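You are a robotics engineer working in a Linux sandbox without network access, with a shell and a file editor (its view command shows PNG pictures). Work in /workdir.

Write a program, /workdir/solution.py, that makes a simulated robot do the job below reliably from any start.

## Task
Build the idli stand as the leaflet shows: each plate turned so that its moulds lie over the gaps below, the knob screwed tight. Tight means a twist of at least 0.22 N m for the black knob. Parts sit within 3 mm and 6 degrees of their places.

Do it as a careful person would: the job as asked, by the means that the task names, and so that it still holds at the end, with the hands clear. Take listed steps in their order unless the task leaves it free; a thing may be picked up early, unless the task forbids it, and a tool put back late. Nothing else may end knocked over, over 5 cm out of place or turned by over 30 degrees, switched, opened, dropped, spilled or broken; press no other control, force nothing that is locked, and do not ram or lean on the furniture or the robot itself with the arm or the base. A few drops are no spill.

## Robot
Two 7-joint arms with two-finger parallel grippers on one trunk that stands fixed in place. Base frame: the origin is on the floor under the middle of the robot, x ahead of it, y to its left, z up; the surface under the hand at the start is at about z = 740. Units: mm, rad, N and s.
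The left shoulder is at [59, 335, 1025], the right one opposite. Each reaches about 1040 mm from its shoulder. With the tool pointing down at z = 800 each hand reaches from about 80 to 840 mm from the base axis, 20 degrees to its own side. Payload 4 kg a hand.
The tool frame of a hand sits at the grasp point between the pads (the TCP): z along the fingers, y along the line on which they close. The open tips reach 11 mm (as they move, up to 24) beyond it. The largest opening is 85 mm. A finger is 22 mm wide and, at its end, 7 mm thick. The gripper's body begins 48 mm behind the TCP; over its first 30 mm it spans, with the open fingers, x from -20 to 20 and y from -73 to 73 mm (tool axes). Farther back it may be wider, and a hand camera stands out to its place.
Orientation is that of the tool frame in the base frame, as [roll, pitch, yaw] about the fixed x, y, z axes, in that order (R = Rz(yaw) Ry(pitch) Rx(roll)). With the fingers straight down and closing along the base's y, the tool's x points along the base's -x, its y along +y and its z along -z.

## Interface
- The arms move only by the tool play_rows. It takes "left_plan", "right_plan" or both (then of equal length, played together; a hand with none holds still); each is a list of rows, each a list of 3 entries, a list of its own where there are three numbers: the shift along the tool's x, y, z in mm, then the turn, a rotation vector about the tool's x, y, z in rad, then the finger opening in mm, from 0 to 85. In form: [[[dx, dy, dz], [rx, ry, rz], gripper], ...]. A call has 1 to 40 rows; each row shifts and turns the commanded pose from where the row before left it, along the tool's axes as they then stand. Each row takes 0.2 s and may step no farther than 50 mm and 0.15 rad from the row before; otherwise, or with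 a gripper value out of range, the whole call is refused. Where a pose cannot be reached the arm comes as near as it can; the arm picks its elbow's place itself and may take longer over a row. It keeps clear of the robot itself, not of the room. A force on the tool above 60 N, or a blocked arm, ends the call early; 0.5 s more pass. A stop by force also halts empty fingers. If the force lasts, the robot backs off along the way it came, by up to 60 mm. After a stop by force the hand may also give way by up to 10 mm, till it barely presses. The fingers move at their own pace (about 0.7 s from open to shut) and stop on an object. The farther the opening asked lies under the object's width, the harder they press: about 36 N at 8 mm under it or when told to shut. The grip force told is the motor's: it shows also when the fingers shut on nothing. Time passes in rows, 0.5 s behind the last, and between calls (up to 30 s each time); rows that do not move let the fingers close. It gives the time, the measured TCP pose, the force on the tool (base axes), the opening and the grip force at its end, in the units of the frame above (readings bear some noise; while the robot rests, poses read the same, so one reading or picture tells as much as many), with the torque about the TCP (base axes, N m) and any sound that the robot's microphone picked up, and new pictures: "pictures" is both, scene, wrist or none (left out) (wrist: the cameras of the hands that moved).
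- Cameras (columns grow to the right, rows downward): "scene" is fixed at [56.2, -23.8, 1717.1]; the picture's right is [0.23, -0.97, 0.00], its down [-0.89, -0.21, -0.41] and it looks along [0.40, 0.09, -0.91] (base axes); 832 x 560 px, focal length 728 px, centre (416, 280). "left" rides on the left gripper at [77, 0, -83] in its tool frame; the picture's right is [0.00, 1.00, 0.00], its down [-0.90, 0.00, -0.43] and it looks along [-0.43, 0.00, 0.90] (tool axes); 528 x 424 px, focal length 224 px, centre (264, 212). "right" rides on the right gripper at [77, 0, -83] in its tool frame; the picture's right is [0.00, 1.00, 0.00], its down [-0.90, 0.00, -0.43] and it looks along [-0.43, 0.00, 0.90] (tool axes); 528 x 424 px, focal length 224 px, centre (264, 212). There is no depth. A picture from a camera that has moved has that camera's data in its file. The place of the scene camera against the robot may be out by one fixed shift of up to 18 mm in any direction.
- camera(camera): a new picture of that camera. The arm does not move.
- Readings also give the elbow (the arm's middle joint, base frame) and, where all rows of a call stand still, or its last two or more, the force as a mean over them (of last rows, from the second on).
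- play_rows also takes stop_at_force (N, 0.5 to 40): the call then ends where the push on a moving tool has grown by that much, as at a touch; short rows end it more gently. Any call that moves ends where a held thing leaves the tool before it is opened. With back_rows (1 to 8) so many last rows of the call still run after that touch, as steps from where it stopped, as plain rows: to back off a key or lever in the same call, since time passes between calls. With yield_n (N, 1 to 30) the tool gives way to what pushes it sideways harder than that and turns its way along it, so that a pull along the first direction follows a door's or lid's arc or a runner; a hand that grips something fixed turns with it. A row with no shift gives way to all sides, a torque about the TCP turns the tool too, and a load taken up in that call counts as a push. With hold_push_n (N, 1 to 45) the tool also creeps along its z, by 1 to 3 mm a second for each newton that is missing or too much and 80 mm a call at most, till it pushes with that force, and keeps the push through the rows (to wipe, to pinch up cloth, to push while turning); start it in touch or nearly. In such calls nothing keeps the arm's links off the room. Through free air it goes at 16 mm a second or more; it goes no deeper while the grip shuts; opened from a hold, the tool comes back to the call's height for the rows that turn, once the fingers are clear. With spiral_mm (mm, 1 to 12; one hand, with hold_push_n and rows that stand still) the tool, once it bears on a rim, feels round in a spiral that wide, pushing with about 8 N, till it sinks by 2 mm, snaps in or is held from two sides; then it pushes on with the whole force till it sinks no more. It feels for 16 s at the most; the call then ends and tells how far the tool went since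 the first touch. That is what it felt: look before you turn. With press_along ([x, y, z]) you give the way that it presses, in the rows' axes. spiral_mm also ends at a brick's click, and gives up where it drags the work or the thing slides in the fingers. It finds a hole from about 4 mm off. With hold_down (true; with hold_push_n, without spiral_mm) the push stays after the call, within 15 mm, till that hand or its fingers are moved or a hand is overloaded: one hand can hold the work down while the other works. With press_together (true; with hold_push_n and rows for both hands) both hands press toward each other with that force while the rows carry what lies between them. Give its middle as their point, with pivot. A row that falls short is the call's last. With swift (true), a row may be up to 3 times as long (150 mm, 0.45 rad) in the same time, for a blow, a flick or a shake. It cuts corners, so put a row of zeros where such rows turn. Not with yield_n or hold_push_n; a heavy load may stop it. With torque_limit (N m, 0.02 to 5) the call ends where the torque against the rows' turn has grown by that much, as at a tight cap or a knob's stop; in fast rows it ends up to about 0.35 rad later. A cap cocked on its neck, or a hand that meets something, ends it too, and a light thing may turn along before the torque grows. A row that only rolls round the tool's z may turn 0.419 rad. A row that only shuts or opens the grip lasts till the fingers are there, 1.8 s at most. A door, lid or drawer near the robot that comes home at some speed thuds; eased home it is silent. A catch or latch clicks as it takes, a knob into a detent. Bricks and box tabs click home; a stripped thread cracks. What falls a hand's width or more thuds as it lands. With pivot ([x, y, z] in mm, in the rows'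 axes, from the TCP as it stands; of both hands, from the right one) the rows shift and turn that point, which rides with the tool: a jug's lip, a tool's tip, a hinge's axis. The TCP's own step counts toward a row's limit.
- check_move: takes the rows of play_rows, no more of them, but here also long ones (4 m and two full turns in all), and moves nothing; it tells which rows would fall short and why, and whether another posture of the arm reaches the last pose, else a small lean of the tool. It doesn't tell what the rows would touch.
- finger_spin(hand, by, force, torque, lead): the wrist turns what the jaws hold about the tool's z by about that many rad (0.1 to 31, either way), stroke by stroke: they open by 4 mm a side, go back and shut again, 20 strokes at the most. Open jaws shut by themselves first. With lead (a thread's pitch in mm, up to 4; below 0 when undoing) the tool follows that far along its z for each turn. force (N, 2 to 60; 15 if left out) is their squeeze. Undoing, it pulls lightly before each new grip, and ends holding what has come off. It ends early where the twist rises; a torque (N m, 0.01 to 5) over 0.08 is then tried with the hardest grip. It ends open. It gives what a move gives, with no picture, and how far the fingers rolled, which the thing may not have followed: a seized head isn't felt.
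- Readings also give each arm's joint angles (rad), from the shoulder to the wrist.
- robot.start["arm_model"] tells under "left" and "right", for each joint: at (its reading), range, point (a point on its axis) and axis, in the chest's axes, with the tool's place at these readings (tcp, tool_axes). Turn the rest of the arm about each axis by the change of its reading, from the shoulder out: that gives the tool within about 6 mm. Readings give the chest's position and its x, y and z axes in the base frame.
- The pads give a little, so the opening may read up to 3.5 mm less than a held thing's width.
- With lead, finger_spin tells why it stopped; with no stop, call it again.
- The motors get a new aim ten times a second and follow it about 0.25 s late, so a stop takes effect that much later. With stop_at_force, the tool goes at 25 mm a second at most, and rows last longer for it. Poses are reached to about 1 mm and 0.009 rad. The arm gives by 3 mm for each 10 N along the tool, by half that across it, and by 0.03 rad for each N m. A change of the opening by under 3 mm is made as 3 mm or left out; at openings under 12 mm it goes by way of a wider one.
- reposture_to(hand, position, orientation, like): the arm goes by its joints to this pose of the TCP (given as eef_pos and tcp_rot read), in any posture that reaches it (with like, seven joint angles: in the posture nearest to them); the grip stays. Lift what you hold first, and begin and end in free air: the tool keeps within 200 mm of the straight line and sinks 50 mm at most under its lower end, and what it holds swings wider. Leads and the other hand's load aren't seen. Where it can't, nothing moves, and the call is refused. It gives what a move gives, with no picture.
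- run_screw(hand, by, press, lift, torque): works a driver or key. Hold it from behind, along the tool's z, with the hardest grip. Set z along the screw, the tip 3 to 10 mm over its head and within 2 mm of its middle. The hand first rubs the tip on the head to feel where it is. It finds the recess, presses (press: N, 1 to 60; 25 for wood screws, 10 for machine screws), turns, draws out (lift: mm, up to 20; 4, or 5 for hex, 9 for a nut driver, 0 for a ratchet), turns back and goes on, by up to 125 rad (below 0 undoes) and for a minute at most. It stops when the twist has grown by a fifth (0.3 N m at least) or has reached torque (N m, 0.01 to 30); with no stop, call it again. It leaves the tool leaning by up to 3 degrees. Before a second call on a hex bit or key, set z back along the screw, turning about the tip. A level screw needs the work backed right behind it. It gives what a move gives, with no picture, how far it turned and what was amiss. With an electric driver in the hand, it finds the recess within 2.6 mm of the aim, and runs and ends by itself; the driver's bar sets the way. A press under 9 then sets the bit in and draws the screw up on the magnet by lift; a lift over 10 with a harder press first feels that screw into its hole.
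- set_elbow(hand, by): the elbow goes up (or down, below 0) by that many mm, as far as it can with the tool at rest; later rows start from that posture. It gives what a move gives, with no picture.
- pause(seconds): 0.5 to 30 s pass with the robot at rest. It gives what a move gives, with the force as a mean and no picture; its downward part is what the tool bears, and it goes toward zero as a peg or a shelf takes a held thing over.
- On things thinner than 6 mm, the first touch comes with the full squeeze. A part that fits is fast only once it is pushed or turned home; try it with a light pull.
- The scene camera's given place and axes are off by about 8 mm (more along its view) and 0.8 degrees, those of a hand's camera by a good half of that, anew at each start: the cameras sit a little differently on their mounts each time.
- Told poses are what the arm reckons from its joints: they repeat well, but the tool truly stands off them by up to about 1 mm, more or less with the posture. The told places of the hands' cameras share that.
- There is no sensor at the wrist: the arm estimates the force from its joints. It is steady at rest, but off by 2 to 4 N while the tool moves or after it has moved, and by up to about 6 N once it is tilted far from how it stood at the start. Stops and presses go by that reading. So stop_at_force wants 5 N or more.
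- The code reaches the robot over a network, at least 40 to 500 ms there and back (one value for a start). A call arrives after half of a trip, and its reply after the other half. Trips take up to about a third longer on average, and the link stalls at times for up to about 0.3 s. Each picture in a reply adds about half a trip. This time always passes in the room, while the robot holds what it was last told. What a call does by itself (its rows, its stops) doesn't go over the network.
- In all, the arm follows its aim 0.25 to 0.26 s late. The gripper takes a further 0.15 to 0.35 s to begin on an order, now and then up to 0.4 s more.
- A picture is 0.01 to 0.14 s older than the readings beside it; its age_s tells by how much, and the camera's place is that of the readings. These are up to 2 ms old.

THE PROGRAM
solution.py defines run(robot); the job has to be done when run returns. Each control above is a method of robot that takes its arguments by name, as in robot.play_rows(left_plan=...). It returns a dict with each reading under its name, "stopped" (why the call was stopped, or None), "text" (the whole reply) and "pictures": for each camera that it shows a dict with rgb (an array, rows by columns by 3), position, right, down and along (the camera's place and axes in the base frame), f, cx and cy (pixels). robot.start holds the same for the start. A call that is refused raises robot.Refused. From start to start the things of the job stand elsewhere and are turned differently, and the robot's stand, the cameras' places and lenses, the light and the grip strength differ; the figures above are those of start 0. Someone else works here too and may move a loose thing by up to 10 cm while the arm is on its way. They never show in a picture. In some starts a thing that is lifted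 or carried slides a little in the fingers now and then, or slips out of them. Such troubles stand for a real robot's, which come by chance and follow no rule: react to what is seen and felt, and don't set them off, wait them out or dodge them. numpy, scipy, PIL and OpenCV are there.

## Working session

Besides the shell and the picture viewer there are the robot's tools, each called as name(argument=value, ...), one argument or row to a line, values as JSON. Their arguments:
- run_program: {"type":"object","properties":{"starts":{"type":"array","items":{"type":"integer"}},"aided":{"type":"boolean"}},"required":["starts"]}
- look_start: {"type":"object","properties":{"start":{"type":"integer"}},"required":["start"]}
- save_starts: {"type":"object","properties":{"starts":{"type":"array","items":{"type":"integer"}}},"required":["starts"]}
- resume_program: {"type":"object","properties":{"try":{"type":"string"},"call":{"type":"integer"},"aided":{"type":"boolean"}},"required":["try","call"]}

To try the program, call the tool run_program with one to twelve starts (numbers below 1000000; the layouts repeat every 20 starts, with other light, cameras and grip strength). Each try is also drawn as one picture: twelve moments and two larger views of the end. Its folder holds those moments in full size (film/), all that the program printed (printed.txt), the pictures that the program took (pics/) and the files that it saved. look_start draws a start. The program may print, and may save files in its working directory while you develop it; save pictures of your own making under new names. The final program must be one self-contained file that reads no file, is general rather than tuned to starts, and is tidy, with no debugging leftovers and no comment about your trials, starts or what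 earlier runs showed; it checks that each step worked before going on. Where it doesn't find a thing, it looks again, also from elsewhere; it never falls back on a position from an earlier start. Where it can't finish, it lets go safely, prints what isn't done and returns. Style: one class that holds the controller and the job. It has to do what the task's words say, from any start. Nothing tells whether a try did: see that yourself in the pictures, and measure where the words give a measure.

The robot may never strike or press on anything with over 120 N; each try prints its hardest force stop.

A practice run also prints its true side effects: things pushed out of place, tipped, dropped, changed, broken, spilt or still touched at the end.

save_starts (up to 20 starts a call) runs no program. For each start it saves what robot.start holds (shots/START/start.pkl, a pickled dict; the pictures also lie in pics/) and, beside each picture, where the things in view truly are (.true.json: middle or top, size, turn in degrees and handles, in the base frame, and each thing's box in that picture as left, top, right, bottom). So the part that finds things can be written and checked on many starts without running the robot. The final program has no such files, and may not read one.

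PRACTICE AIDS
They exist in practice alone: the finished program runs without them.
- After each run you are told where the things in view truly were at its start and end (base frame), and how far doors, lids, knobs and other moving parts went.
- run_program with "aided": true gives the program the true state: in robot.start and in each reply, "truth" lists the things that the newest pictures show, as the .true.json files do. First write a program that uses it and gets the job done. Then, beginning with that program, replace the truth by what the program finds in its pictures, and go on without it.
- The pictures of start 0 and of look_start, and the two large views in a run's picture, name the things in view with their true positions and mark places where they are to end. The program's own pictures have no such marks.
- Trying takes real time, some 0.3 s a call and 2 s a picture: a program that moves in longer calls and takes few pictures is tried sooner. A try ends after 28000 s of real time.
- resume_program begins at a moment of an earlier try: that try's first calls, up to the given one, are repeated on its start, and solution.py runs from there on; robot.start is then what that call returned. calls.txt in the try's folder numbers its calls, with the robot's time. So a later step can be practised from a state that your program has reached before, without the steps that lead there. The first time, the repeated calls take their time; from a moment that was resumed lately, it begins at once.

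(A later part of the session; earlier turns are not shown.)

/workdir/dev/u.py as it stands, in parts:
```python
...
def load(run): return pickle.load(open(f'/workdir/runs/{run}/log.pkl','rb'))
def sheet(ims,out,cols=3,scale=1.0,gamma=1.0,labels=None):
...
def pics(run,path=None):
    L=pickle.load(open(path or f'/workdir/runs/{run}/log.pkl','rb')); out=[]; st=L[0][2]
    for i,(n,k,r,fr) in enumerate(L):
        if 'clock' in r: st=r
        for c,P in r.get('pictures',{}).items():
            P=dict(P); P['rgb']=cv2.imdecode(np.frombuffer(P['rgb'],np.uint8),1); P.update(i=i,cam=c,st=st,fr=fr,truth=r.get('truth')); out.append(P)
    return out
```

run_program(
  starts=[6,7,8,9,10,11,12,13,14,15,16,17],
  aided=true,
)

```text
start 6: the program ran to its end; ended at 909 s after 528 calls; force stops 0; side effects: none; picture: runs/012_start6/film.png
truly, at the start (base frame, mm): idli stand foot middle [537.0, 108.0, 823.0], turned 178.0 degrees; spacer sleeve middle [321.0, 120.0, 751.0], turned 163.0 degrees; idli plate middle [340.0, 300.0, 752.0], turned 110.0 degrees; spacer sleeve middle [430.0, 28.0, 751.0], turned 63.0 degrees; idli plate middle [339.0, -111.0, 752.0], turned 154.0 degrees; spacer sleeve middle [223.0, 104.0, 751.0], turned 54.0 degrees; idli plate middle [556.0, 292.0, 752.0], turned 74.0 degrees; spacer sleeve middle [369.0, 141.0, 751.0], turned 175.0 degrees; idli plate middle [540.0, -146.0, 752.0], turned 116.0 degrees; red washer middle [375.0, 33.0, 742.0], turned -56.0 degrees; black knob middle [295.0, 69.0, 755.0], turned -154.0 degrees; chilli chutney middle [480.0, -331.0, 757.0], turned -65.0 degrees; samosa middle [400.0, -330.0, 757.0], turned 21.0 degrees; leaflet middle [793.0, 121.0, 873.0], turned -83.0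 degrees; samosa middle [315.0, -331.0, 757.0], turned 7.0 degrees; steel tray middle [395.0, -370.0, 745.0], turned 90.0 degrees
truly, at the end (base frame, mm): idli plate middle [531.0, 123.0, 876.0], turned 0.0 degrees; idli plate middle [531.0, 123.0, 842.0], turned 136.0 degrees; idli plate middle [530.0, 123.0, 774.0], turned 47.0 degrees; idli plate middle [531.0, 124.0, 808.0], turned -179.0 degrees; red washer middle [531.0, 123.0, 891.0], turned -71.0 degrees; black knob middle [530.0, 123.0, 909.0], turned 175.0 degrees; samosa middle [391.0, -410.0, 757.0], turned -166.0 degrees; samosa middle [305.0, -410.0, 757.0], turned -180.0 degrees; fennel cup middle [290.0, 590.0, 761.0], turned 170.0 degrees; mint chutney middle [480.0, -409.0, 757.0], turned -90.0 degrees; steel tray middle [395.0, -370.0, 745.0], turned 90.0 degrees; samosa middle [400.0, -330.0, 757.0], turned 21.0 degrees; samosa middle [315.0, -331.0, 757.0], turned 7.0 degrees; spice tin lid middle [465.0, 590.0, 756.0], turned 90.0 degrees; chilli chutney middle [480.0, -331.0, 757.0], turned -65.0 degrees; turmeric cup middle [298.0, 682.0, 761.0], turned 130.0 degrees
525 The idli stand is built and its knob is tight.

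start 7: the program ran to its end; ended at 423 s after 297 calls; force stops 0; side effects: none; picture: runs/012_start7/film.png
truly, at the start (base frame, mm): idli stand foot middle [455.0, 15.0, 823.0], turned 86.0 degrees; spacer sleeve middle [586.0, 70.0, 751.0], turned 68.0 degrees; idli plate middle [359.0, 259.0, 752.0], turned 97.0 degrees; spacer sleeve middle [353.0, -3.0, 751.0], turned -156.0 degrees; idli plate middle [353.0, -219.0, 752.0], turned 161.0 degrees; spacer sleeve middle [223.0, -81.0, 751.0], turned 95.0 degrees; idli plate middle [555.0, 205.0, 752.0], turned 2.0 degrees; spacer sleeve middle [325.0, 107.0, 751.0], turned -30.0 degrees; idli plate middle [530.0, -205.0, 752.0], turned 128.0 degrees; red washer middle [610.0, -46.0, 742.0], turned 103.0 degrees; black knob middle [292.0, -24.0, 755.0], turned -58.0 degrees; chilli chutney middle [480.0, -431.0, 757.0], turned -65.0 degrees; samosa middle [400.0, -430.0, 757.0], turned 21.0 degrees; steel tray middle [395.0, -470.0, 745.0], turned 90.0 degrees; samosa middle [316.0, -430.0, 757.0], turned 7.0 degrees; mint chutney middle [480.0, -509.0, 757.0], turned -90.0 degrees
truly, at the end (base frame, mm): idli stand foot middle [457.0, 17.0, 823.0], turned 86.0 degrees; spacer sleeve middle [586.0, 70.0, 751.0], turned 68.0 degrees; idli plate middle [359.0, 259.0, 752.0], turned 97.0 degrees; idli plate middle [458.0, 18.0, 808.0], turned -146.0 degrees; idli plate middle [458.0, 17.0, 842.0], turned -12.0 degrees; idli plate middle [458.0, 17.0, 774.0], turned 168.0 degrees; red washer middle [610.0, -46.0, 742.0], turned 103.0 degrees; black knob middle [292.0, -24.0, 755.0], turned -58.0 degrees; samosa middle [391.0, -510.0, 757.0], turned -166.0 degrees; fennel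 cup middle [290.0, 490.0, 761.0], turned 170.0 degrees; samosa middle [306.0, -510.0, 757.0], turned -180.0 degrees; samosa middle [400.0, -430.0, 757.0], turned 21.0 degrees; samosa middle [316.0, -430.0, 757.0], turned 7.0 degrees; steel tray middle [395.0, -470.0, 745.0], turned 90.0 degrees; mint chutney middle [480.0, -509.0, 757.0], turned -90.0 degrees; turmeric cup middle [298.0, 582.0, 761.0], turned 130.0 degrees
297 Not finished: no hand can get at the sleeve.  Still to do: sleeve, plate, washer, knob, tighten the knob.

start 8: the program ran to its end; ended at 888 s after 591 calls; force stops 0; side effects: none; picture: runs/012_start8/film.png
truly, at the start (base frame, mm): idli stand foot middle [583.0, 14.0, 823.0], turned 87.0 degrees; spacer sleeve middle [397.0, -60.0, 751.0], turned 85.0 degrees; idli plate middle [438.0, 208.0, 752.0], turned 106.0 degrees; spacer sleeve middle [399.0, -20.0, 751.0], turned 60.0 degrees; idli plate middle [407.0, -256.0, 752.0], turned 6.0 degrees; spacer sleeve middle [439.0, -104.0, 751.0], turned -112.0 degrees; idli plate middle [646.0, 223.0, 752.0], turned 83.0 degrees; spacer sleeve middle [684.0, 21.0, 751.0], turned 3.0 degrees; idli plate middle [634.0, -259.0, 752.0], turned -22.0 degrees; red washer middle [612.0, -84.0, 742.0], turned -179.0 degrees; black knob middle [466.0, -45.0, 755.0], turned 156.0 degrees; samosa middle [500.0, -430.0, 757.0], turned 21.0 degrees; samosa middle [416.0, -430.0, 757.0], turned 7.0 degrees; chilli chutney middle [580.0, -431.0, 757.0], turned -65.0 degrees; steel tray middle [495.0, -470.0, 745.0], turned 90.0 degrees; samosa middle [491.0, -510.0, 757.0], turned -166.0 degrees
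truly, at the end (base frame, mm): idli plate middle [600.0, 14.0, 808.0], turned -40.0 degrees; idli plate middle [600.0, 15.0, 876.0], turned -131.0 degrees; idli plate middle [600.0, 15.0, 842.0], turned 5.0 degrees; idli plate middle [600.0, 14.0, 774.0], turned -84.0 degrees; red washer middle [600.0, 15.0, 891.0], turned 71.0 degrees; black knob middle [600.0, 15.0, 909.0], turned 22.0 degrees; fennel cup middle [390.0, 490.0, 761.0], turned 170.0 degrees; samosa middle [406.0, -510.0, 757.0], turned -180.0 degrees; samosa middle [416.0, -430.0, 757.0], turned 7.0 degrees; turmeric cup middle [398.0, 582.0, 761.0], turned 130.0 degrees; samosa middle [491.0, -510.0, 757.0], turned -166.0 degrees; samosa middle [500.0, -430.0, 757.0], turned 21.0 degrees; steel tray middle [495.0, -470.0, 745.0], turned 90.0 degrees; spice tin lid middle [565.0, 490.0, 756.0], turned 90.0 degrees; mint chutney middle [580.0, -509.0, 757.0], turned -90.0 degrees; chilli chutney middle [580.0, -431.0, 757.0], turned -65.0 degrees
588 The idli stand is built and its knob is tight.

start 9: the program ran to its end; ended at 830 s after 589 calls; force stops 0; side effects: none; picture: runs/012_start9/film.png
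truly, at the start (base frame, mm): idli stand foot middle [473.0, 28.0, 823.0], turned 89.0 degrees; spacer sleeve middle [289.0, 60.0, 751.0], turned 6.0 degrees; idli plate middle [340.0, 194.0, 752.0], turned 176.0 degrees; spacer sleeve middle [271.0, 8.0, 751.0], turned 118.0 degrees; idli plate middle [351.0, -238.0, 752.0], turned 146.0 degrees; spacer sleeve middle [596.0, 4.0, 751.0], turned 116.0 degrees; idli plate middle [554.0, 226.0, 752.0], turned 69.0 degrees; spacer sleeve middle [263.0, -73.0, 751.0], turned 115.0 degrees; idli plate middle [545.0, -206.0, 752.0], turned 130.0 degrees; red washer middle [341.0, 59.0, 742.0], turned 61.0 degrees; black knob middle [360.0, -71.0, 755.0], turned 77.0 degrees; chilli chutney middle [480.0, -431.0, 757.0], turned -65.0 degrees; samosa middle [400.0, -430.0, 757.0], turned 21.0 degrees; spice tin lid middle [465.0, 490.0, 756.0], turned 90.0 degrees; leaflet middle [797.0, 9.0, 873.0], turned -84.0 degrees; steel tray middle [395.0, -470.0, 745.0], turned 90.0 degrees
truly, at the end (base frame, mm): idli stand foot middle [491.0, 31.0, 823.0], turned 66.0 degrees; idli plate middle [491.0, 31.0, 842.0], turned 144.0 degrees; idli plate middle [491.0, 31.0, 876.0], turned 99.0 degrees; idli plate middle [491.0, 31.0, 808.0], turned 10.0 degrees; idli plate middle [491.0, 31.0, 774.0], turned 145.0 degrees; red washer middle [491.0, 31.0, 891.0], turned 56.0 degrees; black knob middle [491.0, 31.0, 909.0], turned 25.0 degrees; samosa middle [391.0, -510.0, 757.0], turned -166.0 degrees; fennel cup middle [290.0, 490.0, 761.0], turned 170.0 degrees; samosa middle [306.0, -510.0, 757.0], turned -180.0 degrees; samosa middle [400.0, -430.0, 757.0], turned 21.0 degrees; samosa middle [316.0, -430.0, 757.0],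 turned 7.0 degrees; steel tray middle [395.0, -470.0, 745.0], turned 90.0 degrees; turmeric cup middle [298.0, 582.0, 761.0], turned 130.0 degrees; mint chutney middle [480.0, -509.0, 757.0], turned -90.0 degrees; chilli chutney middle [480.0, -431.0, 757.0], turned -65.0 degrees
586 The idli stand is built and its knob is tight.

start 10: the program ran to its end; ended at 853 s after 581 calls; force stops 0; side effects: none; picture: runs/012_start10/film.png
truly, at the start (base frame, mm): idli stand foot middle [455.0, 100.0, 823.0], turned 90.0 degrees; spacer sleeve middle [326.0, 78.0, 751.0], turned 47.0 degrees; idli plate middle [336.0, 286.0, 752.0], turned 177.0 degrees; spacer sleeve middle [584.0, 146.0, 751.0], turned 113.0 degrees; idli plate middle [334.0, -126.0, 752.0], turned 157.0 degrees; spacer sleeve middle [360.0, 128.0, 751.0], turned -168.0 degrees; idli plate middle [526.0, 330.0, 752.0], turned 87.0 degrees; spacer sleeve middle [256.0, 155.0, 751.0], turned 109.0 degrees; idli plate middle [531.0, -97.0, 752.0], turned 135.0 degrees; red washer middle [300.0, 140.0, 742.0], turned -159.0 degrees; black knob middle [560.0, 98.0, 755.0], turned 8.0 degrees; leaflet middle [781.0, 156.0, 873.0], turned -88.0 degrees; spice tin lid middle [465.0, 590.0, 756.0], turned 90.0 degrees; chilli chutney middle [480.0, -331.0, 757.0], turned -65.0 degrees; samosa middle [400.0, -330.0, 757.0], turned 21.0 degrees; samosa middle [315.0, -331.0, 757.0], turned 7.0 degrees
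truly, at the end (base frame, mm): idli stand foot middle [454.0, 96.0, 823.0], turned 96.0 degrees; idli plate middle [454.0, 96.0, 876.0], turned 139.0 degrees; idli plate middle [454.0, 95.0, 842.0], turned -175.0 degrees; idli plate middle [454.0, 95.0, 774.0], turned 96.0 degrees; idli plate middle [453.0, 96.0, 808.0], turned 140.0 degrees; red washer middle [454.0, 96.0, 891.0], turned -156.0 degrees; black knob middle [454.0, 96.0, 909.0], turned -116.0 degrees; samosa middle [391.0, -410.0, 757.0], turned -166.0 degrees; samosa middle [305.0, -410.0, 757.0], turned -180.0 degrees; fennel cup middle [290.0, 590.0, 761.0], turned 170.0 degrees; mint chutney middle [480.0, -409.0, 757.0], turned -90.0 degrees; steel tray middle [395.0, -370.0, 745.0], turned 90.0 degrees; samosa middle [400.0, -330.0, 757.0], turned 21.0 degrees; samosa middle [315.0, -331.0, 757.0], turned 7.0 degrees; spice tin lid middle [465.0, 590.0, 756.0], turned 90.0 degrees; chilli chutney middle [480.0, -331.0, 757.0], turned -65.0 degrees
578 The idli stand is built and its knob is tight.

start 11: the program ran to its end; ended at 1028 s after 720 calls; force stops 0; side effects: none; picture: runs/012_start11/film.png
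truly, at the start (base frame, mm): idli stand foot middle [660.0, -6.0, 823.0], turned 176.0 degrees; spacer sleeve middle [318.0, -61.0, 751.0], turned -175.0 degrees; idli plate middle [412.0, 273.0, 752.0], turned -166.0 degrees; spacer sleeve middle [409.0, -87.0, 751.0], turned -162.0 degrees; idli plate middle [448.0, -240.0, 752.0], turned 150.0 degrees; spacer sleeve middle [400.0, -39.0, 751.0], turned -158.0 degrees; idli plate middle [645.0, 185.0, 752.0], turned 116.0 degrees; spacer sleeve middle [466.0, 128.0, 751.0], turned 84.0 degrees; idli plate middle [656.0, -226.0, 752.0], turned 130.0 degrees; red washer middle [493.0, 75.0, 742.0], turned 38.0 degrees; black knob middle [508.0, -11.0, 755.0], turned -110.0 degrees; fennel cup middle [390.0, 490.0, 761.0], turned 170.0 degrees; spice tin lid middle [565.0, 490.0, 756.0], turned 90.0 degrees; samosa middle [415.0, -431.0, 757.0], turned 7.0 degrees; samosa middle [500.0, -430.0, 757.0], turned 21.0 degrees
truly, at the end (base frame, mm): idli stand foot middle [638.0, -90.0, 823.0], turned 99.0 degrees; idli plate middle [639.0, -90.0, 876.0], turned 44.0 degrees; idli plate middle [639.0, -90.0, 808.0], turned 135.0 degrees; idli plate middle [639.0, -90.0, 774.0], turned 1.0 degrees; idli plate middle [639.0, -90.0, 842.0], turned 90.0 degrees; red washer middle [639.0, -90.0, 891.0], turned -41.0 degrees; black knob middle [638.0, -90.0, 909.0], turned 138.0 degrees; fennel cup middle [390.0, 490.0, 761.0], turned 170.0 degrees; samosa middle [405.0, -510.0, 757.0], turned -180.0 degrees; samosa middle [415.0, -431.0, 757.0], turned 7.0 degrees; turmeric cup middle [398.0, 582.0, 761.0], turned 130.0 degrees; samosa middle [491.0, -510.0, 757.0], turned -166.0 degrees; samosa middle [500.0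, -430.0, 757.0], turned 21.0 degrees; steel tray middle [495.0, -470.0, 745.0], turned 90.0 degrees; mustard cup middle [390.0, 674.0, 761.0], turned 90.0 degrees; mint chutney middle [580.0, -509.0, 757.0], turned -90.0 degrees
717 The idli stand is built and its knob is tight.

start 12: the program ran to its end; ended at 796 s after 546 calls; force stops 0; side effects: none; picture: runs/012_start12/film.png
truly, at the start (base frame, mm): idli stand foot middle [393.0, -117.0, 823.0], turned 24.0 degrees; spacer sleeve middle [275.0, 11.0, 751.0], turned -120.0 degrees; idli plate middle [334.0, 171.0, 752.0], turned -101.0 degrees; spacer sleeve middle [397.0, 21.0, 751.0], turned -179.0 degrees; idli plate middle [329.0, -375.0, 752.0], turned 90.0 degrees; spacer sleeve middle [260.0, -190.0, 751.0], turned 178.0 degrees; idli plate middle [525.0, 88.0, 752.0], turned 92.0 degrees; spacer sleeve middle [355.0, -253.0, 751.0], turned -105.0 degrees; idli plate middle [517.0, -314.0, 752.0], turned -96.0 degrees; red washer middle [326.0, 2.0, 742.0], turned -122.0 degrees; black knob middle [260.0, -107.0, 755.0], turned 136.0 degrees; chilli chutney middle [480.0, -531.0, 757.0], turned -65.0 degrees; samosa middle [400.0, -530.0, 757.0], turned 21.0 degrees; mint chutney middle [480.0, -609.0, 757.0], turned -90.0 degrees; steel tray middle [395.0, -570.0, 745.0], turned 90.0 degrees; samosa middle [316.0, -530.0, 757.0], turned 7.0 degrees
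truly, at the end (base frame, mm): idli stand foot middle [378.0, -96.0, 823.0], turned 26.0 degrees; idli plate middle [379.0, -97.0, 876.0], turned -137.0 degrees; idli plate middle [378.0, -97.0, 808.0], turned 134.0 degrees; idli plate middle [379.0, -97.0, 842.0], turned 89.0 degrees; spacer sleeve middle [378.0, -97.0, 866.0], turned -103.0 degrees; idli plate middle [379.0, -97.0, 774.0], turned -90.0 degrees; red washer middle [378.0, -97.0, 891.0], turned -125.0 degrees; black knob middle [378.0, -96.0, 909.0], turned 109.0 degrees; samosa middle [400.0, -530.0, 757.0], turned 21.0 degrees; samosa middle [316.0, -530.0, 757.0], turned 7.0 degrees; fennel cup middle [290.0, 390.0, 761.0], turned 170.0 degrees; chilli chutney middle [480.0, -531.0, 757.0], turned -65.0 degrees; steel tray middle [395.0, -570.0, 745.0], turned 90.0 degrees; samosa middle [392.0, -610.0, 757.0], turned -166.0 degrees; samosa middle [306.0, -610.0, 757.0], turned -180.0 degrees; spice tin lid middle [465.0, 390.0, 756.0], turned 90.0 degrees
543 The idli stand is built and its knob is tight.

start 13: the program ran to its end; ended at 1048 s after 698 calls; force stops 0; side effects: none; picture: runs/012_start13/film.png
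truly, at the start (base frame, mm): idli stand foot middle [441.0, 25.0, 823.0], turned -90.0 degrees; spacer sleeve middle [283.0, -13.0, 751.0], turned 165.0 degrees; idli plate middle [322.0, 234.0, 752.0], turned 99.0 degrees; spacer sleeve middle [289.0, 101.0, 751.0], turned 113.0 degrees; idli plate middle [341.0, -188.0, 752.0], turned 159.0 degrees; spacer sleeve middle [242.0, -7.0, 751.0], turned -109.0 degrees; idli plate middle [540.0, 188.0, 752.0], turned 90.0 degrees; spacer sleeve middle [474.0, -66.0, 751.0], turned 156.0 degrees; idli plate middle [543.0, -193.0, 752.0], turned 178.0 degrees; red washer middle [589.0, -38.0, 742.0], turned -140.0 degrees; black knob middle [342.0, -42.0, 755.0], turned 87.0 degrees; chilli chutney middle [480.0, -431.0, 757.0], turned -65.0 degrees; samosa middle [400.0, -430.0, 757.0], turned 21.0 degrees; leaflet middle [778.0, -87.0, 873.0], turned -96.0 degrees; spice tin lid middle [465.0, 490.0, 756.0], turned 90.0 degrees; steel tray middle [395.0, -470.0, 745.0], turned 90.0 degrees
truly, at the end (base frame, mm): idli plate middle [414.0, 17.0, 842.0], turned 61.0 degrees; idli plate middle [413.0, 17.0, 876.0], turned 106.0 degrees; idli plate middle [414.0, 16.0, 774.0], turned 62.0 degrees; idli plate middle [413.0, 17.0, 808.0], turned -163.0 degrees; red washer middle [414.0, 17.0, 891.0], turned -154.0 degrees; black knob middle [414.0, 16.0, 909.0], turned 26.0 degrees; samosa middle [391.0, -510.0, 757.0], turned -166.0 degrees; fennel cup middle [290.0, 490.0, 761.0], turned 170.0 degrees; samosa middle [306.0, -510.0, 757.0], turned -180.0 degrees; samosa middle [400.0, -430.0, 757.0], turned 21.0 degrees; samosa middle [316.0, -430.0, 757.0], turned 7.0 degrees; steel tray middle [395.0, -470.0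, 745.0], turned 90.0 degrees; turmeric cup middle [298.0, 582.0, 761.0], turned 130.0 degrees; mint chutney middle [480.0, -509.0, 757.0], turned -90.0 degrees; chilli chutney middle [480.0, -431.0, 757.0], turned -65.0 degrees; spice tin lid middle [465.0, 490.0, 756.0], turned 90.0 degrees
695 The idli stand is built and its knob is tight.

start 14: the program ran to its end; ended at 966 s after 532 calls; force stops 0; side effects: none; picture: runs/012_start14/film.png
truly, at the start (base frame, mm): idli stand foot middle [503.0, 100.0, 823.0], turned 79.0 degrees; spacer sleeve middle [635.0, 175.0, 751.0], turned 149.0 degrees; idli plate middle [346.0, 324.0, 752.0], turned -179.0 degrees; spacer sleeve middle [298.0, 152.0, 751.0], turned 57.0 degrees; idli plate middle [393.0, -142.0, 752.0], turned 157.0 degrees; spacer sleeve middle [366.0, 184.0, 751.0], turned -113.0 degrees; idli plate middle [537.0, 287.0, 752.0], turned -179.0 degrees; spacer sleeve middle [497.0, -2.0, 751.0], turned -139.0 degrees; idli plate middle [586.0, -178.0, 752.0], turned 126.0 degrees; red washer middle [307.0, -2.0, 742.0], turned -123.0 degrees; black knob middle [660.0, 59.0, 755.0], turned -47.0 degrees; spice tin lid middle [515.0, 540.0, 756.0], turned 90.0 degrees; chilli chutney middle [530.0, -381.0, 757.0], turned -65.0 degrees; fennel cup middle [340.0, 540.0, 761.0], turned 170.0 degrees; samosa middle [450.0, -380.0, 757.0], turned 21.0 degrees; leaflet middle [823.0, 1.0, 873.0], turned -94.0 degrees
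truly, at the end (base frame, mm): idli stand foot middle [494.0, 100.0, 823.0], turned 68.0 degrees; idli plate middle [494.0, 99.0, 808.0], turned 66.0 degrees; idli plate middle [494.0, 99.0, 876.0], turned 155.0 degrees; idli plate middle [494.0, 99.0, 774.0], turned 111.0 degrees; idli plate middle [494.0, 99.0, 842.0], turned 110.0 degrees; red washer middle [494.0, 99.0, 891.0], turned -138.0 degrees; black knob middle [494.0, 100.0, 909.0], turned -130.0 degrees; samosa middle [356.0, -460.0, 757.0], turned -180.0 degrees; fennel cup middle [340.0, 540.0, 761.0], turned 170.0 degrees; samosa middle [441.0, -460.0, 757.0], turned -166.0 degrees; samosa middle [366.0, -380.0, 757.0], turned 7.0 degrees; samosa middle [450.0, -380.0, 757.0], turned 21.0 degrees; steel tray middle [445.0, -420.0, 745.0], turned 90.0 degrees; mint chutney middle [530.0, -459.0, 757.0], turned -90.0 degrees; spice tin lid middle [515.0, 540.0, 756.0], turned 90.0 degrees; chilli chutney middle [530.0, -381.0, 757.0], turned -65.0 degrees
529 The idli stand is built and its knob is tight.

start 15: the program ran to its end; ended at 836 s after 560 calls; force stops 0; side effects: none; picture: runs/012_start15/film.png
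truly, at the start (base frame, mm): idli stand foot middle [548.0, -26.0, 823.0], turned 87.0 degrees; spacer sleeve middle [389.0, -91.0, 751.0], turned -134.0 degrees; idli plate middle [392.0, 225.0, 752.0], turned -88.0 degrees; spacer sleeve middle [340.0, 106.0, 751.0], turned 30.0 degrees; idli plate middle [406.0, -266.0, 752.0], turned 157.0 degrees; spacer sleeve middle [443.0, -40.0, 751.0], turned -141.0 degrees; idli plate middle [593.0, 188.0, 752.0], turned 102.0 degrees; spacer sleeve middle [349.0, -70.0, 751.0], turned 77.0 degrees; idli plate middle [591.0, -252.0, 752.0], turned 130.0 degrees; red washer middle [351.0, -11.0, 742.0], turned 142.0 degrees; black knob middle [662.0, -81.0, 755.0], turned 158.0 degrees; chilli chutney middle [530.0, -481.0, 757.0], turned -65.0 degrees; samosa middle [450.0, -480.0, 757.0], turned 21.0 degrees; samosa middle [366.0, -480.0, 757.0], turned 7.0 degrees; steel tray middle [445.0, -520.0, 745.0], turned 90.0 degrees; mint chutney middle [530.0, -559.0, 757.0], turned -90.0 degrees
truly, at the end (base frame, mm): idli plate middle [578.0, -34.0, 876.0], turned -180.0 degrees; idli plate middle [579.0, -34.0, 808.0], turned 92.0 degrees; idli plate middle [578.0, -34.0, 842.0], turned 46.0 degrees; idli plate middle [579.0, -34.0, 774.0], turned 47.0 degrees; red washer middle [578.0, -34.0, 891.0], turned 58.0 degrees; black knob middle [579.0, -34.0, 909.0], turned 51.0 degrees; fennel cup middle [340.0, 440.0, 761.0], turned 170.0 degrees; samosa middle [366.0, -480.0, 757.0], turned 7.0 degrees; turmeric cup middle [348.0, 532.0, 761.0], turned 130.0 degrees; samosa middle [356.0, -560.0, 757.0], turned -180.0 degrees; samosa middle [450.0, -480.0, 757.0], turned 21.0 degrees; samosa middle [441.0, -560.0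, 757.0], turned -166.0 degrees; steel tray middle [445.0, -520.0, 745.0], turned 90.0 degrees; mustard cup middle [340.0, 624.0, 761.0], turned 90.0 degrees; chilli chutney middle [530.0, -481.0, 757.0], turned -65.0 degrees; spice tin lid middle [515.0, 440.0, 756.0], turned 90.0 degrees
557 The idli stand is built and its knob is tight.

start 16: the program ran to its end; ended at 849 s after 555 calls; force stops 0; side effects: none; picture: runs/012_start16/film.png
truly, at the start (base frame, mm): idli stand foot middle [507.0, 69.0, 823.0], turned 93.0 degrees; spacer sleeve middle [288.0, 215.0, 751.0], turned 93.0 degrees; idli plate middle [404.0, 248.0, 752.0], turned 91.0 degrees; spacer sleeve middle [619.0, 75.0, 751.0], turned -101.0 degrees; idli plate middle [404.0, -136.0, 752.0], turned 141.0 degrees; spacer sleeve middle [297.0, 63.0, 751.0], turned -93.0 degrees; idli plate middle [640.0, 262.0, 752.0], turned -179.0 degrees; spacer sleeve middle [392.0, 44.0, 751.0], turned 133.0 degrees; idli plate middle [598.0, -184.0, 752.0], turned 136.0 degrees; red washer middle [342.0, 91.0, 742.0], turned 127.0 degrees; black knob middle [289.0, 171.0, 755.0], turned -177.0 degrees; chilli chutney middle [530.0, -381.0, 757.0], turned -65.0 degrees; samosa middle [450.0, -380.0, 757.0], turned 21.0 degrees; samosa middle [366.0, -380.0, 757.0], turned 7.0 degrees; steel tray middle [445.0, -420.0, 745.0], turned 90.0 degrees; mint chutney middle [530.0, -459.0, 757.0], turned -90.0 degrees
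truly, at the end (base frame, mm): idli stand foot middle [508.0, 63.0, 823.0], turned -92.0 degrees; spacer sleeve middle [508.0, 63.0, 866.0], turned -106.0 degrees; idli plate middle [508.0, 64.0, 774.0], turned -94.0 degrees; idli plate middle [509.0, 63.0, 808.0], turned -50.0 degrees; idli plate middle [508.0, 64.0, 842.0], turned -6.0 degrees; idli plate middle [508.0, 64.0, 876.0], turned -51.0 degrees; red washer middle [508.0, 64.0, 891.0], turned -65.0 degrees; black knob middle [508.0, 63.0, 909.0], turned -66.0 degrees; samosa middle [356.0, -460.0, 757.0], turned -180.0 degrees; fennel cup middle [340.0, 540.0, 761.0], turned 170.0 degrees; samosa middle [441.0, -460.0, 757.0], turned -166.0 degrees; samosa middle [366.0, -380.0, 757.0], turned 7.0 degrees; samosa middle [450.0, -380.0, 757.0], turned 21.0 degrees; steel tray middle [445.0, -420.0, 745.0], turned 90.0 degrees; mint chutney middle [530.0, -459.0, 757.0], turned -90.0 degrees; spice tin lid middle [515.0, 540.0, 756.0], turned 90.0 degrees
552 The idli stand is built and its knob is tight.

start 17: the program ran to its end; ended at 841 s after 578 calls; force stops 0; side effects: none; picture: runs/012_start17/film.png
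truly, at the start (base frame, mm): idli stand foot middle [613.0, -67.0, 823.0], turned 2.0 degrees; spacer sleeve middle [514.0, -138.0, 751.0], turned -123.0 degrees; idli plate middle [372.0, 122.0, 752.0], turned 80.0 degrees; spacer sleeve middle [425.0, -144.0, 751.0], turned -66.0 degrees; idli plate middle [346.0, -347.0, 752.0], turned -98.0 degrees; spacer sleeve middle [562.0, -251.0, 751.0], turned -118.0 degrees; idli plate middle [583.0, 146.0, 752.0], turned 90.0 degrees; spacer sleeve middle [516.0, -190.0, 751.0], turned -151.0 degrees; idli plate middle [567.0, -372.0, 752.0], turned 176.0 degrees; red washer middle [352.0, -111.0, 742.0], turned 72.0 degrees; black knob middle [634.0, -191.0, 755.0], turned -61.0 degrees; chilli chutney middle [530.0, -531.0, 757.0], turned -65.0 degrees; samosa middle [450.0, -530.0, 757.0], turned 21.0 degrees; samosa middle [366.0, -530.0, 757.0], turned 7.0 degrees; leaflet middle [833.0, -188.0, 873.0], turned -93.0 degrees; steel tray middle [445.0, -570.0, 745.0], turned 90.0 degrees
truly, at the end (base frame, mm): idli stand foot middle [609.0, -63.0, 823.0], turned 5.0 degrees; idli plate middle [609.0, -62.0, 842.0], turned 124.0 degrees; idli plate middle [609.0, -62.0, 808.0], turned -11.0 degrees; spacer sleeve middle [609.0, -63.0, 831.0], turned -91.0 degrees; idli plate middle [610.0, -63.0, 876.0], turned 78.0 degrees; spacer sleeve middle [609.0, -63.0, 866.0], turned -156.0 degrees; idli plate middle [610.0, -64.0, 774.0], turned -145.0 degrees; red washer middle [609.0, -62.0, 891.0], turned 70.0 degrees; black knob middle [609.0, -63.0, 909.0], turned -94.0 degrees; turmeric cup middle [348.0, 482.0, 761.0], turned 130.0 degrees; samosa middle [366.0, -530.0, 757.0], turned 7.0 degrees; fennel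 cup middle [340.0, 390.0, 761.0], turned 170.0 degrees; mustard cup middle [340.0, 574.0, 761.0], turned 90.0 degrees; samosa middle [450.0, -530.0, 757.0], turned 21.0 degrees; samosa middle [356.0, -610.0, 757.0], turned -180.0 degrees; steel tray middle [445.0, -570.0, 745.0], turned 90.0 degrees
575 The idli stand is built and its knob is tight.
```

```bash
cd /workdir/dev; python sl.py $(ls ../runs | grep ^012) | cut -c5-; cat > nt.py <<'E'
import sys,re
for run in sys.argv[1:]:
    N=[l.split() for l in open(f'/workdir/runs/{run}/notes.txt')]
    o=[]
    for l in N:
        if l[1]=='table': o.append('T'+l[2])
        if l[1]=='plan': o.append(l[2][0]+l[3][0].upper())
        if l[1]=='hold' and l[3]=='None': o.append('LOST@'+l[0])
        if l[1]=='thread' and (l[3]!='0' or abs(float(l[5]))>1.8): o.append(f'({l[3]}:{l[5]})')
        if l[1]=='turned' and l[2]!='None' and abs(float(l[2]))>1: o.append('yaw'+l[2])
    S=[l for l in N if l[1]=='stroke']
    print(run[4:],' '.join(o),'| strokes',len(S),[l[2] for l in S[-4:]],[l[-1] for l in S[:1]+S[-4:]])
E
python nt.py $(ls ../runs | grep ^012)
```

```text
start13 129 carry 2 thread/rise  plate dt3 [ -0.7  -1.7 -93.3] tilt 0 gap 0.0 27.0 
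start13 251 carry 6 thread/rise sleeve dt4 [-0.6  0.9  2.2] tilt 1 gap 16.6 38.1 
start13 257 carry 6 put_back/put_down sleeve dt9 [-2.6  0.7  0.4] tilt 3 gap 16.3 37.9 
start13 291 carry 7 thread/rise sleeve dt4 [-0.3  0.3 -7. ] tilt 1 gap 16.6 38.3 
start13 454 carry 12 thread/rise washer dt3 [  -1.3   -0.3 -140.6] tilt 0 gap 0.0 31.0 
start8 260 carry 7 thread/rise  plate dt4 [ 0.8 -1.2 -6.4] tilt 0 gap 20.4 43.8 
start9 155 carry 3 thread/move sleeve dt8 [ 1.8 -1.4  0.7] tilt 1 gap 16.8 33.7 
start9 188 carry 4 thread/travel  plate dt7 [ 0.1  0.7 -4.8] tilt 1 gap 20.4 33.9 
start10 T741.2 sL pL sL pL (0:81.9) (1:-1.1) sL pL sR pR wR (0:2.3) kL (0:-2.4) | strokes 14 ['3.14', '3.14', '0.85', '0.02'] ['-43', '-44', '-44', '-47', '-46']
start11 T741.0 sR (0:139.6) (1:139.4) (2:-0.5) pR sR pR sR (0:70.9) (1:85.6) (2:71.0) (3:85.9) (4:85.9) (5:-0.4) pR sR pR wR kR | strokes 28 ['0.2', '1.57', '0.03', '0.17'] ['-56', '-50', '-48', '-37', '-37']
start12 T741.1 sR pR sR pR sL pL sL (0:-2.4) pR wR kR (0:6.1) (1:5.9) (2:5.7) (3:5.9) (4:-0.9) | strokes 14 ['3.14', '3.14', '0.82', '0.19'] ['-46', '-49', '-49', '-51', '-50']
start13 T741.5 sL (0:138.2) (1:-1.6) pL pR sR pR sR sL LOST@293 sR (0:70.2) (1:-1.4) pR sR pL wR wR kL (0:5.4) (1:-2.0) | strokes 14 ['3.14', '3.14', '1.32', '0.01'] ['-57', '-71', '-71', '-74', '-76']
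start14 T740.8 sR pR sL pL sR pR sL pL wL kL (0:-2.5) | strokes 14 ['3.14', '3.14', '0.58', '0.34'] ['-11', '-17', '-17', '-18', '-14']
start15 T741.0 sR (0:139.0) (1:154.1) (2:-1.1) pR sR pR sR (0:70.6) (1:70.6) (2:-0.7) pL sL pL wL kL (0:-2.7) | strokes 14 ['3.14', '3.14', '1.98', '0.25'] ['-1', '-31', '-31', '-35', '-77']
start16 T741.1 sL pL sL (0:104.3) (1:-1.3) pL sL pL sR pR wR kR | strokes 16 ['0.61', '3.14', '0.28', '0.38'] ['46', '43', '43', '76', '60']
start17 T741.0 sR pR sR pR sR (0:70.1) (1:84.3) (2:-1.1) pR pR sR pR wR kR (0:-2.6) | strokes 14 ['3.14', '3.14', '0.94', '0.28'] ['-12', '-12', '-12', '-14', '-13']
start6 T740.8 sR pL (0:-2.2) sL (0:-2.3) pL (0:-2.1) sL (0:-2.6) pL (0:-2.8) sL (0:-2.6) pL (0:-2.5) wL kL (0:-3.7) | strokes 14 ['3.14', '3.14', '0.55', '0.24'] ['-78', '-82', '-82', '-84', '-80']
start7 T740.8 sR pR sL LOST@152 sR pR sR (0:70.4) (1:-1.0) pL | strokes 0 [] []
start8 T741.2 sR pR sR pR sR pR pL sL pR wR kL (0:-3.5) | strokes 14 ['3.14', '3.14', '0.63', '1.96'] ['-11', '-19', '-22', '-24', '-27']
start9 T740.6 sR pR sR (0:105.6) (1:-0.0) pR LOST@190 pL sL (0:69.2) (1:-1.9) pR sL pL wR kR | strokes 14 ['3.14', '3.14', '0.71', '0.2'] ['-56', '-85', '-85', '-87', '-84']
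```

```bash
cd /workdir/runs; for s in 11 16 8 15; do echo == $s; grep stroke 012_start$s/notes.txt | sed 's/array//g; s/stroke//; s/[][(),]//g; s/  */ /g' | awk -v s=$s '{ if (s==11 ? NR%4==1||NR>17 : NR%4==1||NR>9) print }' ; done
```

```text
== 11
417 1.57 -1.8 -1.0 0.9 0.18 0.2 -0.8 4.8 0.1 656. -5. -56
462 1.57 0.5 -3.5 0.9 0.16 1.1 -2.7 3.3 0.25 656. -5. -56
504 1.57 -1.5 -0.9 3.7 0.1 1.7 -1.6 1.7 0.1 656. -6. -57
547 1.57 1.2 -2.4 4.3 0.1 0.2 -0.1 5.5 0.23 656. -9. -57
588 1.57 -1.0 -0.5 1.7 0.25 -0.5 -0.4 3.3 0.12 654. -26. -56
598 1.57 -2.2 -0.9 3.0 0.02 -0.6 -1.8 4.8 0.16 652. -33. -55
609 1.57 0.4 -1.0 9.7 0.11 -1.6 0.1 12.1 0.17 652. -38. -55
621 1.57 -2.2 -0.9 12.5 0.07 1.9 -2.7 11.6 0.15 650. -44. -55
633 1.57 -1.1 -3.3 11.1 0.21 1.4 -0.7 9.4 0.17 649. -52. -52
645 1.57 -3.2 2.3 11.1 0.03 -1.6 1.1 12.4 0.11 645. -62. -47
656 1.57 -3.0 -2.2 11.0 0.24 -2.8 1.2 14.9 0.17 642. -72. -47
669 1.57 -1.1 -1.9 10.0 0.09 0.1 -0.6 11.1 0.23 639. -82. -48
681 0.2 -1.7 -0.3 12.6 0.08 -1.6 2.0 -1.7 -0.05 635. -93. -50
691 1.57 -1.9 1.3 9.3 0.04 -1.7 -0.4 11.2 0.41 635. -93. -48
702 0.03 -2.2 0.2 10.9 0.02 -3.1 0.3 -1.9 0.07 636. -94. -37
715 0.17 -2.3 0.2 12.0 -0.09 -3.6 1.2 -1.4 0.03 636. -93. -37
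== 16
384 3.14 -0.4 -1.6 5.1 -0.03 -0.4 0.6 4.0 -0.13 504. 66. 46
426 3.14 -0.5 -1.1 4.7 0.02 0.9 -0.4 3.8 -0.12 503. 62. 48
467 3.14 -2.8 1.5 4.0 0.05 2.6 1.4 2.5 0.16 505. 62. 47
478 3.14 -1.7 -1.1 17.5 -0.03 0.5 3.6 13.0 -0.01 506. 61. 46
489 3.14 -2.5 -2.5 16.6 0.0 0.1 1.2 13.2 -0.01 508. 61. 46
501 3.14 -1.6 -1.8 16.6 -0.05 0.5 0.7 13.4 0.13 509. 61. 46
514 0.61 -1.5 0.4 14.0 0.07 -0.8 -1.5 0.1 0.01 509. 61. 43
526 3.14 -0.3 -1.5 17.9 0.11 0.2 0.5 13.9 0.33 509. 59. 43
537 0.28 1.0 -3.8 16.2 -0.11 0.4 -0.3 -0.5 -0.1 508. 59. 76
550 0.38 -0.9 -2.5 15.9 -0.02 0.6 -2.1 1.2 0.02 508. 60. 60
== 8
441 3.14 -0.1 -0.1 5.2 -0.11 -1.8 0.3 6.3 -0.02 583. 15. -11
483 3.14 -0.7 2.1 6.0 0.05 0.7 2.3 2.8 -0.02 583. 14. -12
526 3.14 -1.8 0.9 7.1 0.01 1.3 1.0 4.8 0.02 586. 15. -15
538 3.14 -1.2 1.0 15.0 -0.07 1.7 0.8 13.8 -0.11 589. 16. -17
550 3.14 -2.8 1.4 16.1 0.0 -1.0 1.3 15.2 -0.04 591. 17. -19
561 3.14 -2.1 1.6 18.0 -0.07 -0.9 2.5 15.5 0.21 594. 19. -22
573 0.63 -3.9 4.5 15.1 -0.03 -0.7 -0.3 1.8 -0.08 599. 19. -24
586 1.96 -2.2 1.4 14.3 -0.01 0.4 -0.1 0.7 -0.11 601. 18. -27
== 15
413 3.14 0.8 1.5 3.5 0.11 3.3 3.1 4.5 0.21 547. -25. -1
453 3.14 -1.3 1.7 2.8 0.16 1.1 2.5 4.0 0.05 563. -28. -18
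496 3.14 1.4 1.1 3.1 0.15 3.4 1.3 3.1 0.13 571. -29. -27
508 3.14 -1.0 2.2 14.3 0.01 -2.5 3.7 13.5 0.19 574. -30. -31
521 3.14 0.1 2.2 15.3 0.03 -3.3 5.2 16.0 0.1 575. -30. -31
532 3.14 -0.3 1.9 15.8 0.05 -1.2 5.4 15.6 0.04 575. -31. -31
543 1.98 -1.3 0.6 13.7 0.16 1.4 0.1 0.2 0.14 578. -32. -35
555 0.25 0.2 1.2 15.8 0.06 0.9 1.8 1.2 -0.04 579. -33. -77
```

```bash
cd /workdir/dev; python - <<'E'
from u import *
np.set_printoptions(suppress=True,linewidth=220,precision=1)
L=load('012_start11')
for i in range(634,652):
    n,k,r,fr=L[i]
    kn=[(t['centre'],t['yaw'],t['tilt']) for t in r.get('truth',[]) if 'knob' in t['name']]
    if n=='camera': continue
    R=Rot.from_euler('xyz',r['left_tcp_rot']).as_matrix(); p=np.array(r['left_eef_pos'])
    print(i,fr[-3:][0][:8],p,'yaw%.2f lean%.2f'%(np.arctan2(-R[0,1],R[1,1]),np.arctan2(-R[2,0],-R[2,2])),np.array(r['left_ft_force']),r['left_finger_gap'],kn,R.T@(kn[0][0]-p) if kn else '')
E
```

```text
634 turn_kno [645.9 -59.2 934.5] yaw1.85 lean-0.31 [-1.4  2.9 -2.2] 34.0 [([647.0, -59.0, 910.0], 158.0, 0)] [-7.4 -1.4 23.3]
635 screw_kn [646.3 -61.1 935.6] yaw1.84 lean-0.32 [-0.3  0.8 -1.3] 50.4 [([646.0, -62.0, 910.0], 158.0, 0)] [-7.2  0.1 24.6]
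636 build [645.5 -62.5 935.3] yaw-2.77 lean-0.28 [ 0.1  0.7 -0.6] 50.4 [([646.0, -62.0, 910.0], 158.0, 0)] [-6.4 -0.6 24.5]
637 build [645.2 -62.2 935.3] yaw-2.87 lean-0.28 [-2.2  2.7 -1.2] 50.4 [([646.0, -62.0, 910.0], 158.0, 0)] [-6.3 -0.2 24.5]
638 build [645.5 -62.2 935.7] yaw-2.87 lean-0.28 [-2.1  2.4 -1.8] 50.4 [([646.0, -62.0, 910.0], 158.0, 0)] [-6.7 -0.3 24.8]
640 bring [646.1 -61.3 933.9] yaw-2.87 lean-0.28 [-1.5  2.1 -1.7] 50.4 [([646.0, -62.0, 910.0], 158.0, 0)] [-7.   0.4 22.9]
641 bring [644.8 -61.6 933.9] yaw-2.87 lean-0.28 [-1.4  2.6 -2.2] 50.4 [([646.0, -62.0, 910.0], 158.0, 0)] [-5.7  0.5 23.2]
642 bring [644.9 -61.4 933.8] yaw-2.87 lean-0.28 [-1.4  2.6 -2.2] 50.4 [([646.0, -62.0, 910.0], 158.0, 0)] [-5.8  0.6 23.1]
643 screw_kn [645.3 -62.  934.2] yaw-2.87 lean-0.28 [-2.3  0.4 -1.1] 34.0 [([646.0, -62.0, 910.0], 157.0, 0)] [-6.1 -0.1 23.4]
644 press [645.2 -62.1 934.1] yaw-2.87 lean-0.29 [-3.2  2.3 11.1] 34.0 [([646.0, -62.0, 910.0], 157.0, 0)] [-6.1 -0.2 23.3]
645 screw_kn [645.7 -61.5 934. ] yaw1.85 lean-0.33 [-1.6  1.1 12.4] 34.0 [([646.0, -62.0, 910.0], 68.0, 0)] [-7.1 -0.5 22.9]
646 turn_kno [643.3 -70.8 934. ] yaw1.85 lean-0.31 [ 1.5  4.2 -3.9] 34.0 [([644.0, -70.0, 910.0], 68.0, 0)] [-7.9 -1.2 22.7]
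647 screw_kn [642.9 -72.6 935.9] yaw1.85 lean-0.32 [-1.1 -0.5  0.3] 50.0 [([643.0, -72.0, 910.0], 68.0, 0)] [-8.6 -0.7 24.4]
648 build [641.9 -73.7 936.2] yaw-2.76 lean-0.29 [-0.8 -0.7 -0.6] 50.4 [([643.0, -72.0, 910.0], 68.0, 0)] [-5.8 -1.6 25.6]
649 build [641.5 -73.  936. ] yaw-2.87 lean-0.29 [ 0.4 -0.5 -3. ] 50.0 [([643.0, -72.0, 910.0], 68.0, 0)] [-5.7 -0.9 25.4]
650 build [641.6 -72.9 935.7] yaw-2.86 lean-0.28 [ 0.4 -0.5 -3.1] 50.4 [([643.0, -72.0, 910.0], 68.0, 0)] [-5.7 -0.8 25.1]
```

```bash
cd /workdir/dev; python - <<'E'
from u import *
np.set_printoptions(suppress=True,linewidth=220,precision=1)
for run,h,a,b in (('012_start11','left',520,560),('012_start8','right',515,562)):
  L=load(run); C=None; out=[]
  for i,(n,k,r,fr) in enumerate(L[:b]):
    if 'clock' not in r: continue
    p=np.array(r[h+'_eef_pos']); R=Rot.from_euler('xyz',r[h+'_tcp_rot']).as_matrix()
    if C is None or (n=='reposture_to' and k['hand']==h) or (r['stopped'] and h in r['stopped']): C=[p,R]; continue
    if h+'_plan' in k:
        for s,t,g in k[h+'_plan']: C=[C[0]+C[1]@s,C[1]@Rot.from_rotvec(t).as_matrix()]
        if i>=a and (fr[-2] in('turn_knob','screw_knob')): out.append(f"{i}{fr[-1][0]}{len(k[h+'_plan'])}{p-C[0]}")
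  print(run,' '.join(out))
L=load('012_start11'); print([ (k,v) for k,v in L[645][2].items() if k not in ('text','truth','pictures') and not k.startswith(('left_','right_','chest'))])
E
```

```text
012_start11 524g1[ 0.  -5.3  1.3] 526m13[-0.1 -5.7  4.3] 528g1[-0.3 -4.9  0.7] 529m14[-0.8 -4.8 -0.4] 530m1[-1.1 -5.4 -0.3] 534g1[-0.7 -5.9  0.5] 536m13[-0.3 -6.2  3.5] 538g1[-0.6 -5.6  0.2] 539m14[-1.  -5.8 -0.5] 540m1[-0.9 -5.8  0.4] 545g1[-0.7 -6.6  0.4] 547m13[-0.9 -6.7  3.4] 549g1[-1.  -6.1 -0.4] 550m14[-1.1 -5.6  0.1] 551m1[-1.4 -6.1 -0. ] 555g1[-0.8 -6.5 -0. ] 557m13[-1.2 -7.   3. ] 559g1[-1.6 -6.2  0. ]
012_start8 
[('stopped', None), ('clock', 922.9), ("left joints allow a turn about the tool's z of", [2.618, -4.189])]
```

```bash
cd /workdir/dev; python - <<'E'
from u import *
ims=[];lab=[]
for run,ii in (('012_start7',(149,152)),('012_start13',(290,293)),('012_start8',(259,262)),('012_start9',(187,190))):
    P={p['i']:p for p in pics(run)}
    for i in ii: ims.append(P[i]['rgb'][60:330,114:414]); lab.append(f'{run} {i}')
sheet(ims,'o.png',4,1.2,0.7,lab)
E
grep -h -A1 -E "^(262|293|257|253) hold" ../runs/012_start{8,13}/notes.txt
```

```text
262 hold plate [-0.82 -0.34 -2.97  0.01 -0.03  0.07]
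281 plan plate left [646. 222.] 0.0 1.06 1.75 0.1
--
253 hold sleeve [ 2.54 -1.57  0.   -0.53  0.    0.  ]
256 hold sleeve [ 2.77 -1.62  0.    0.39  0.    0.  ]
--
293 hold sleeve None
312 plan sleeve right [280. -11.] 0.5 -0.56 -0.6 0.0
```

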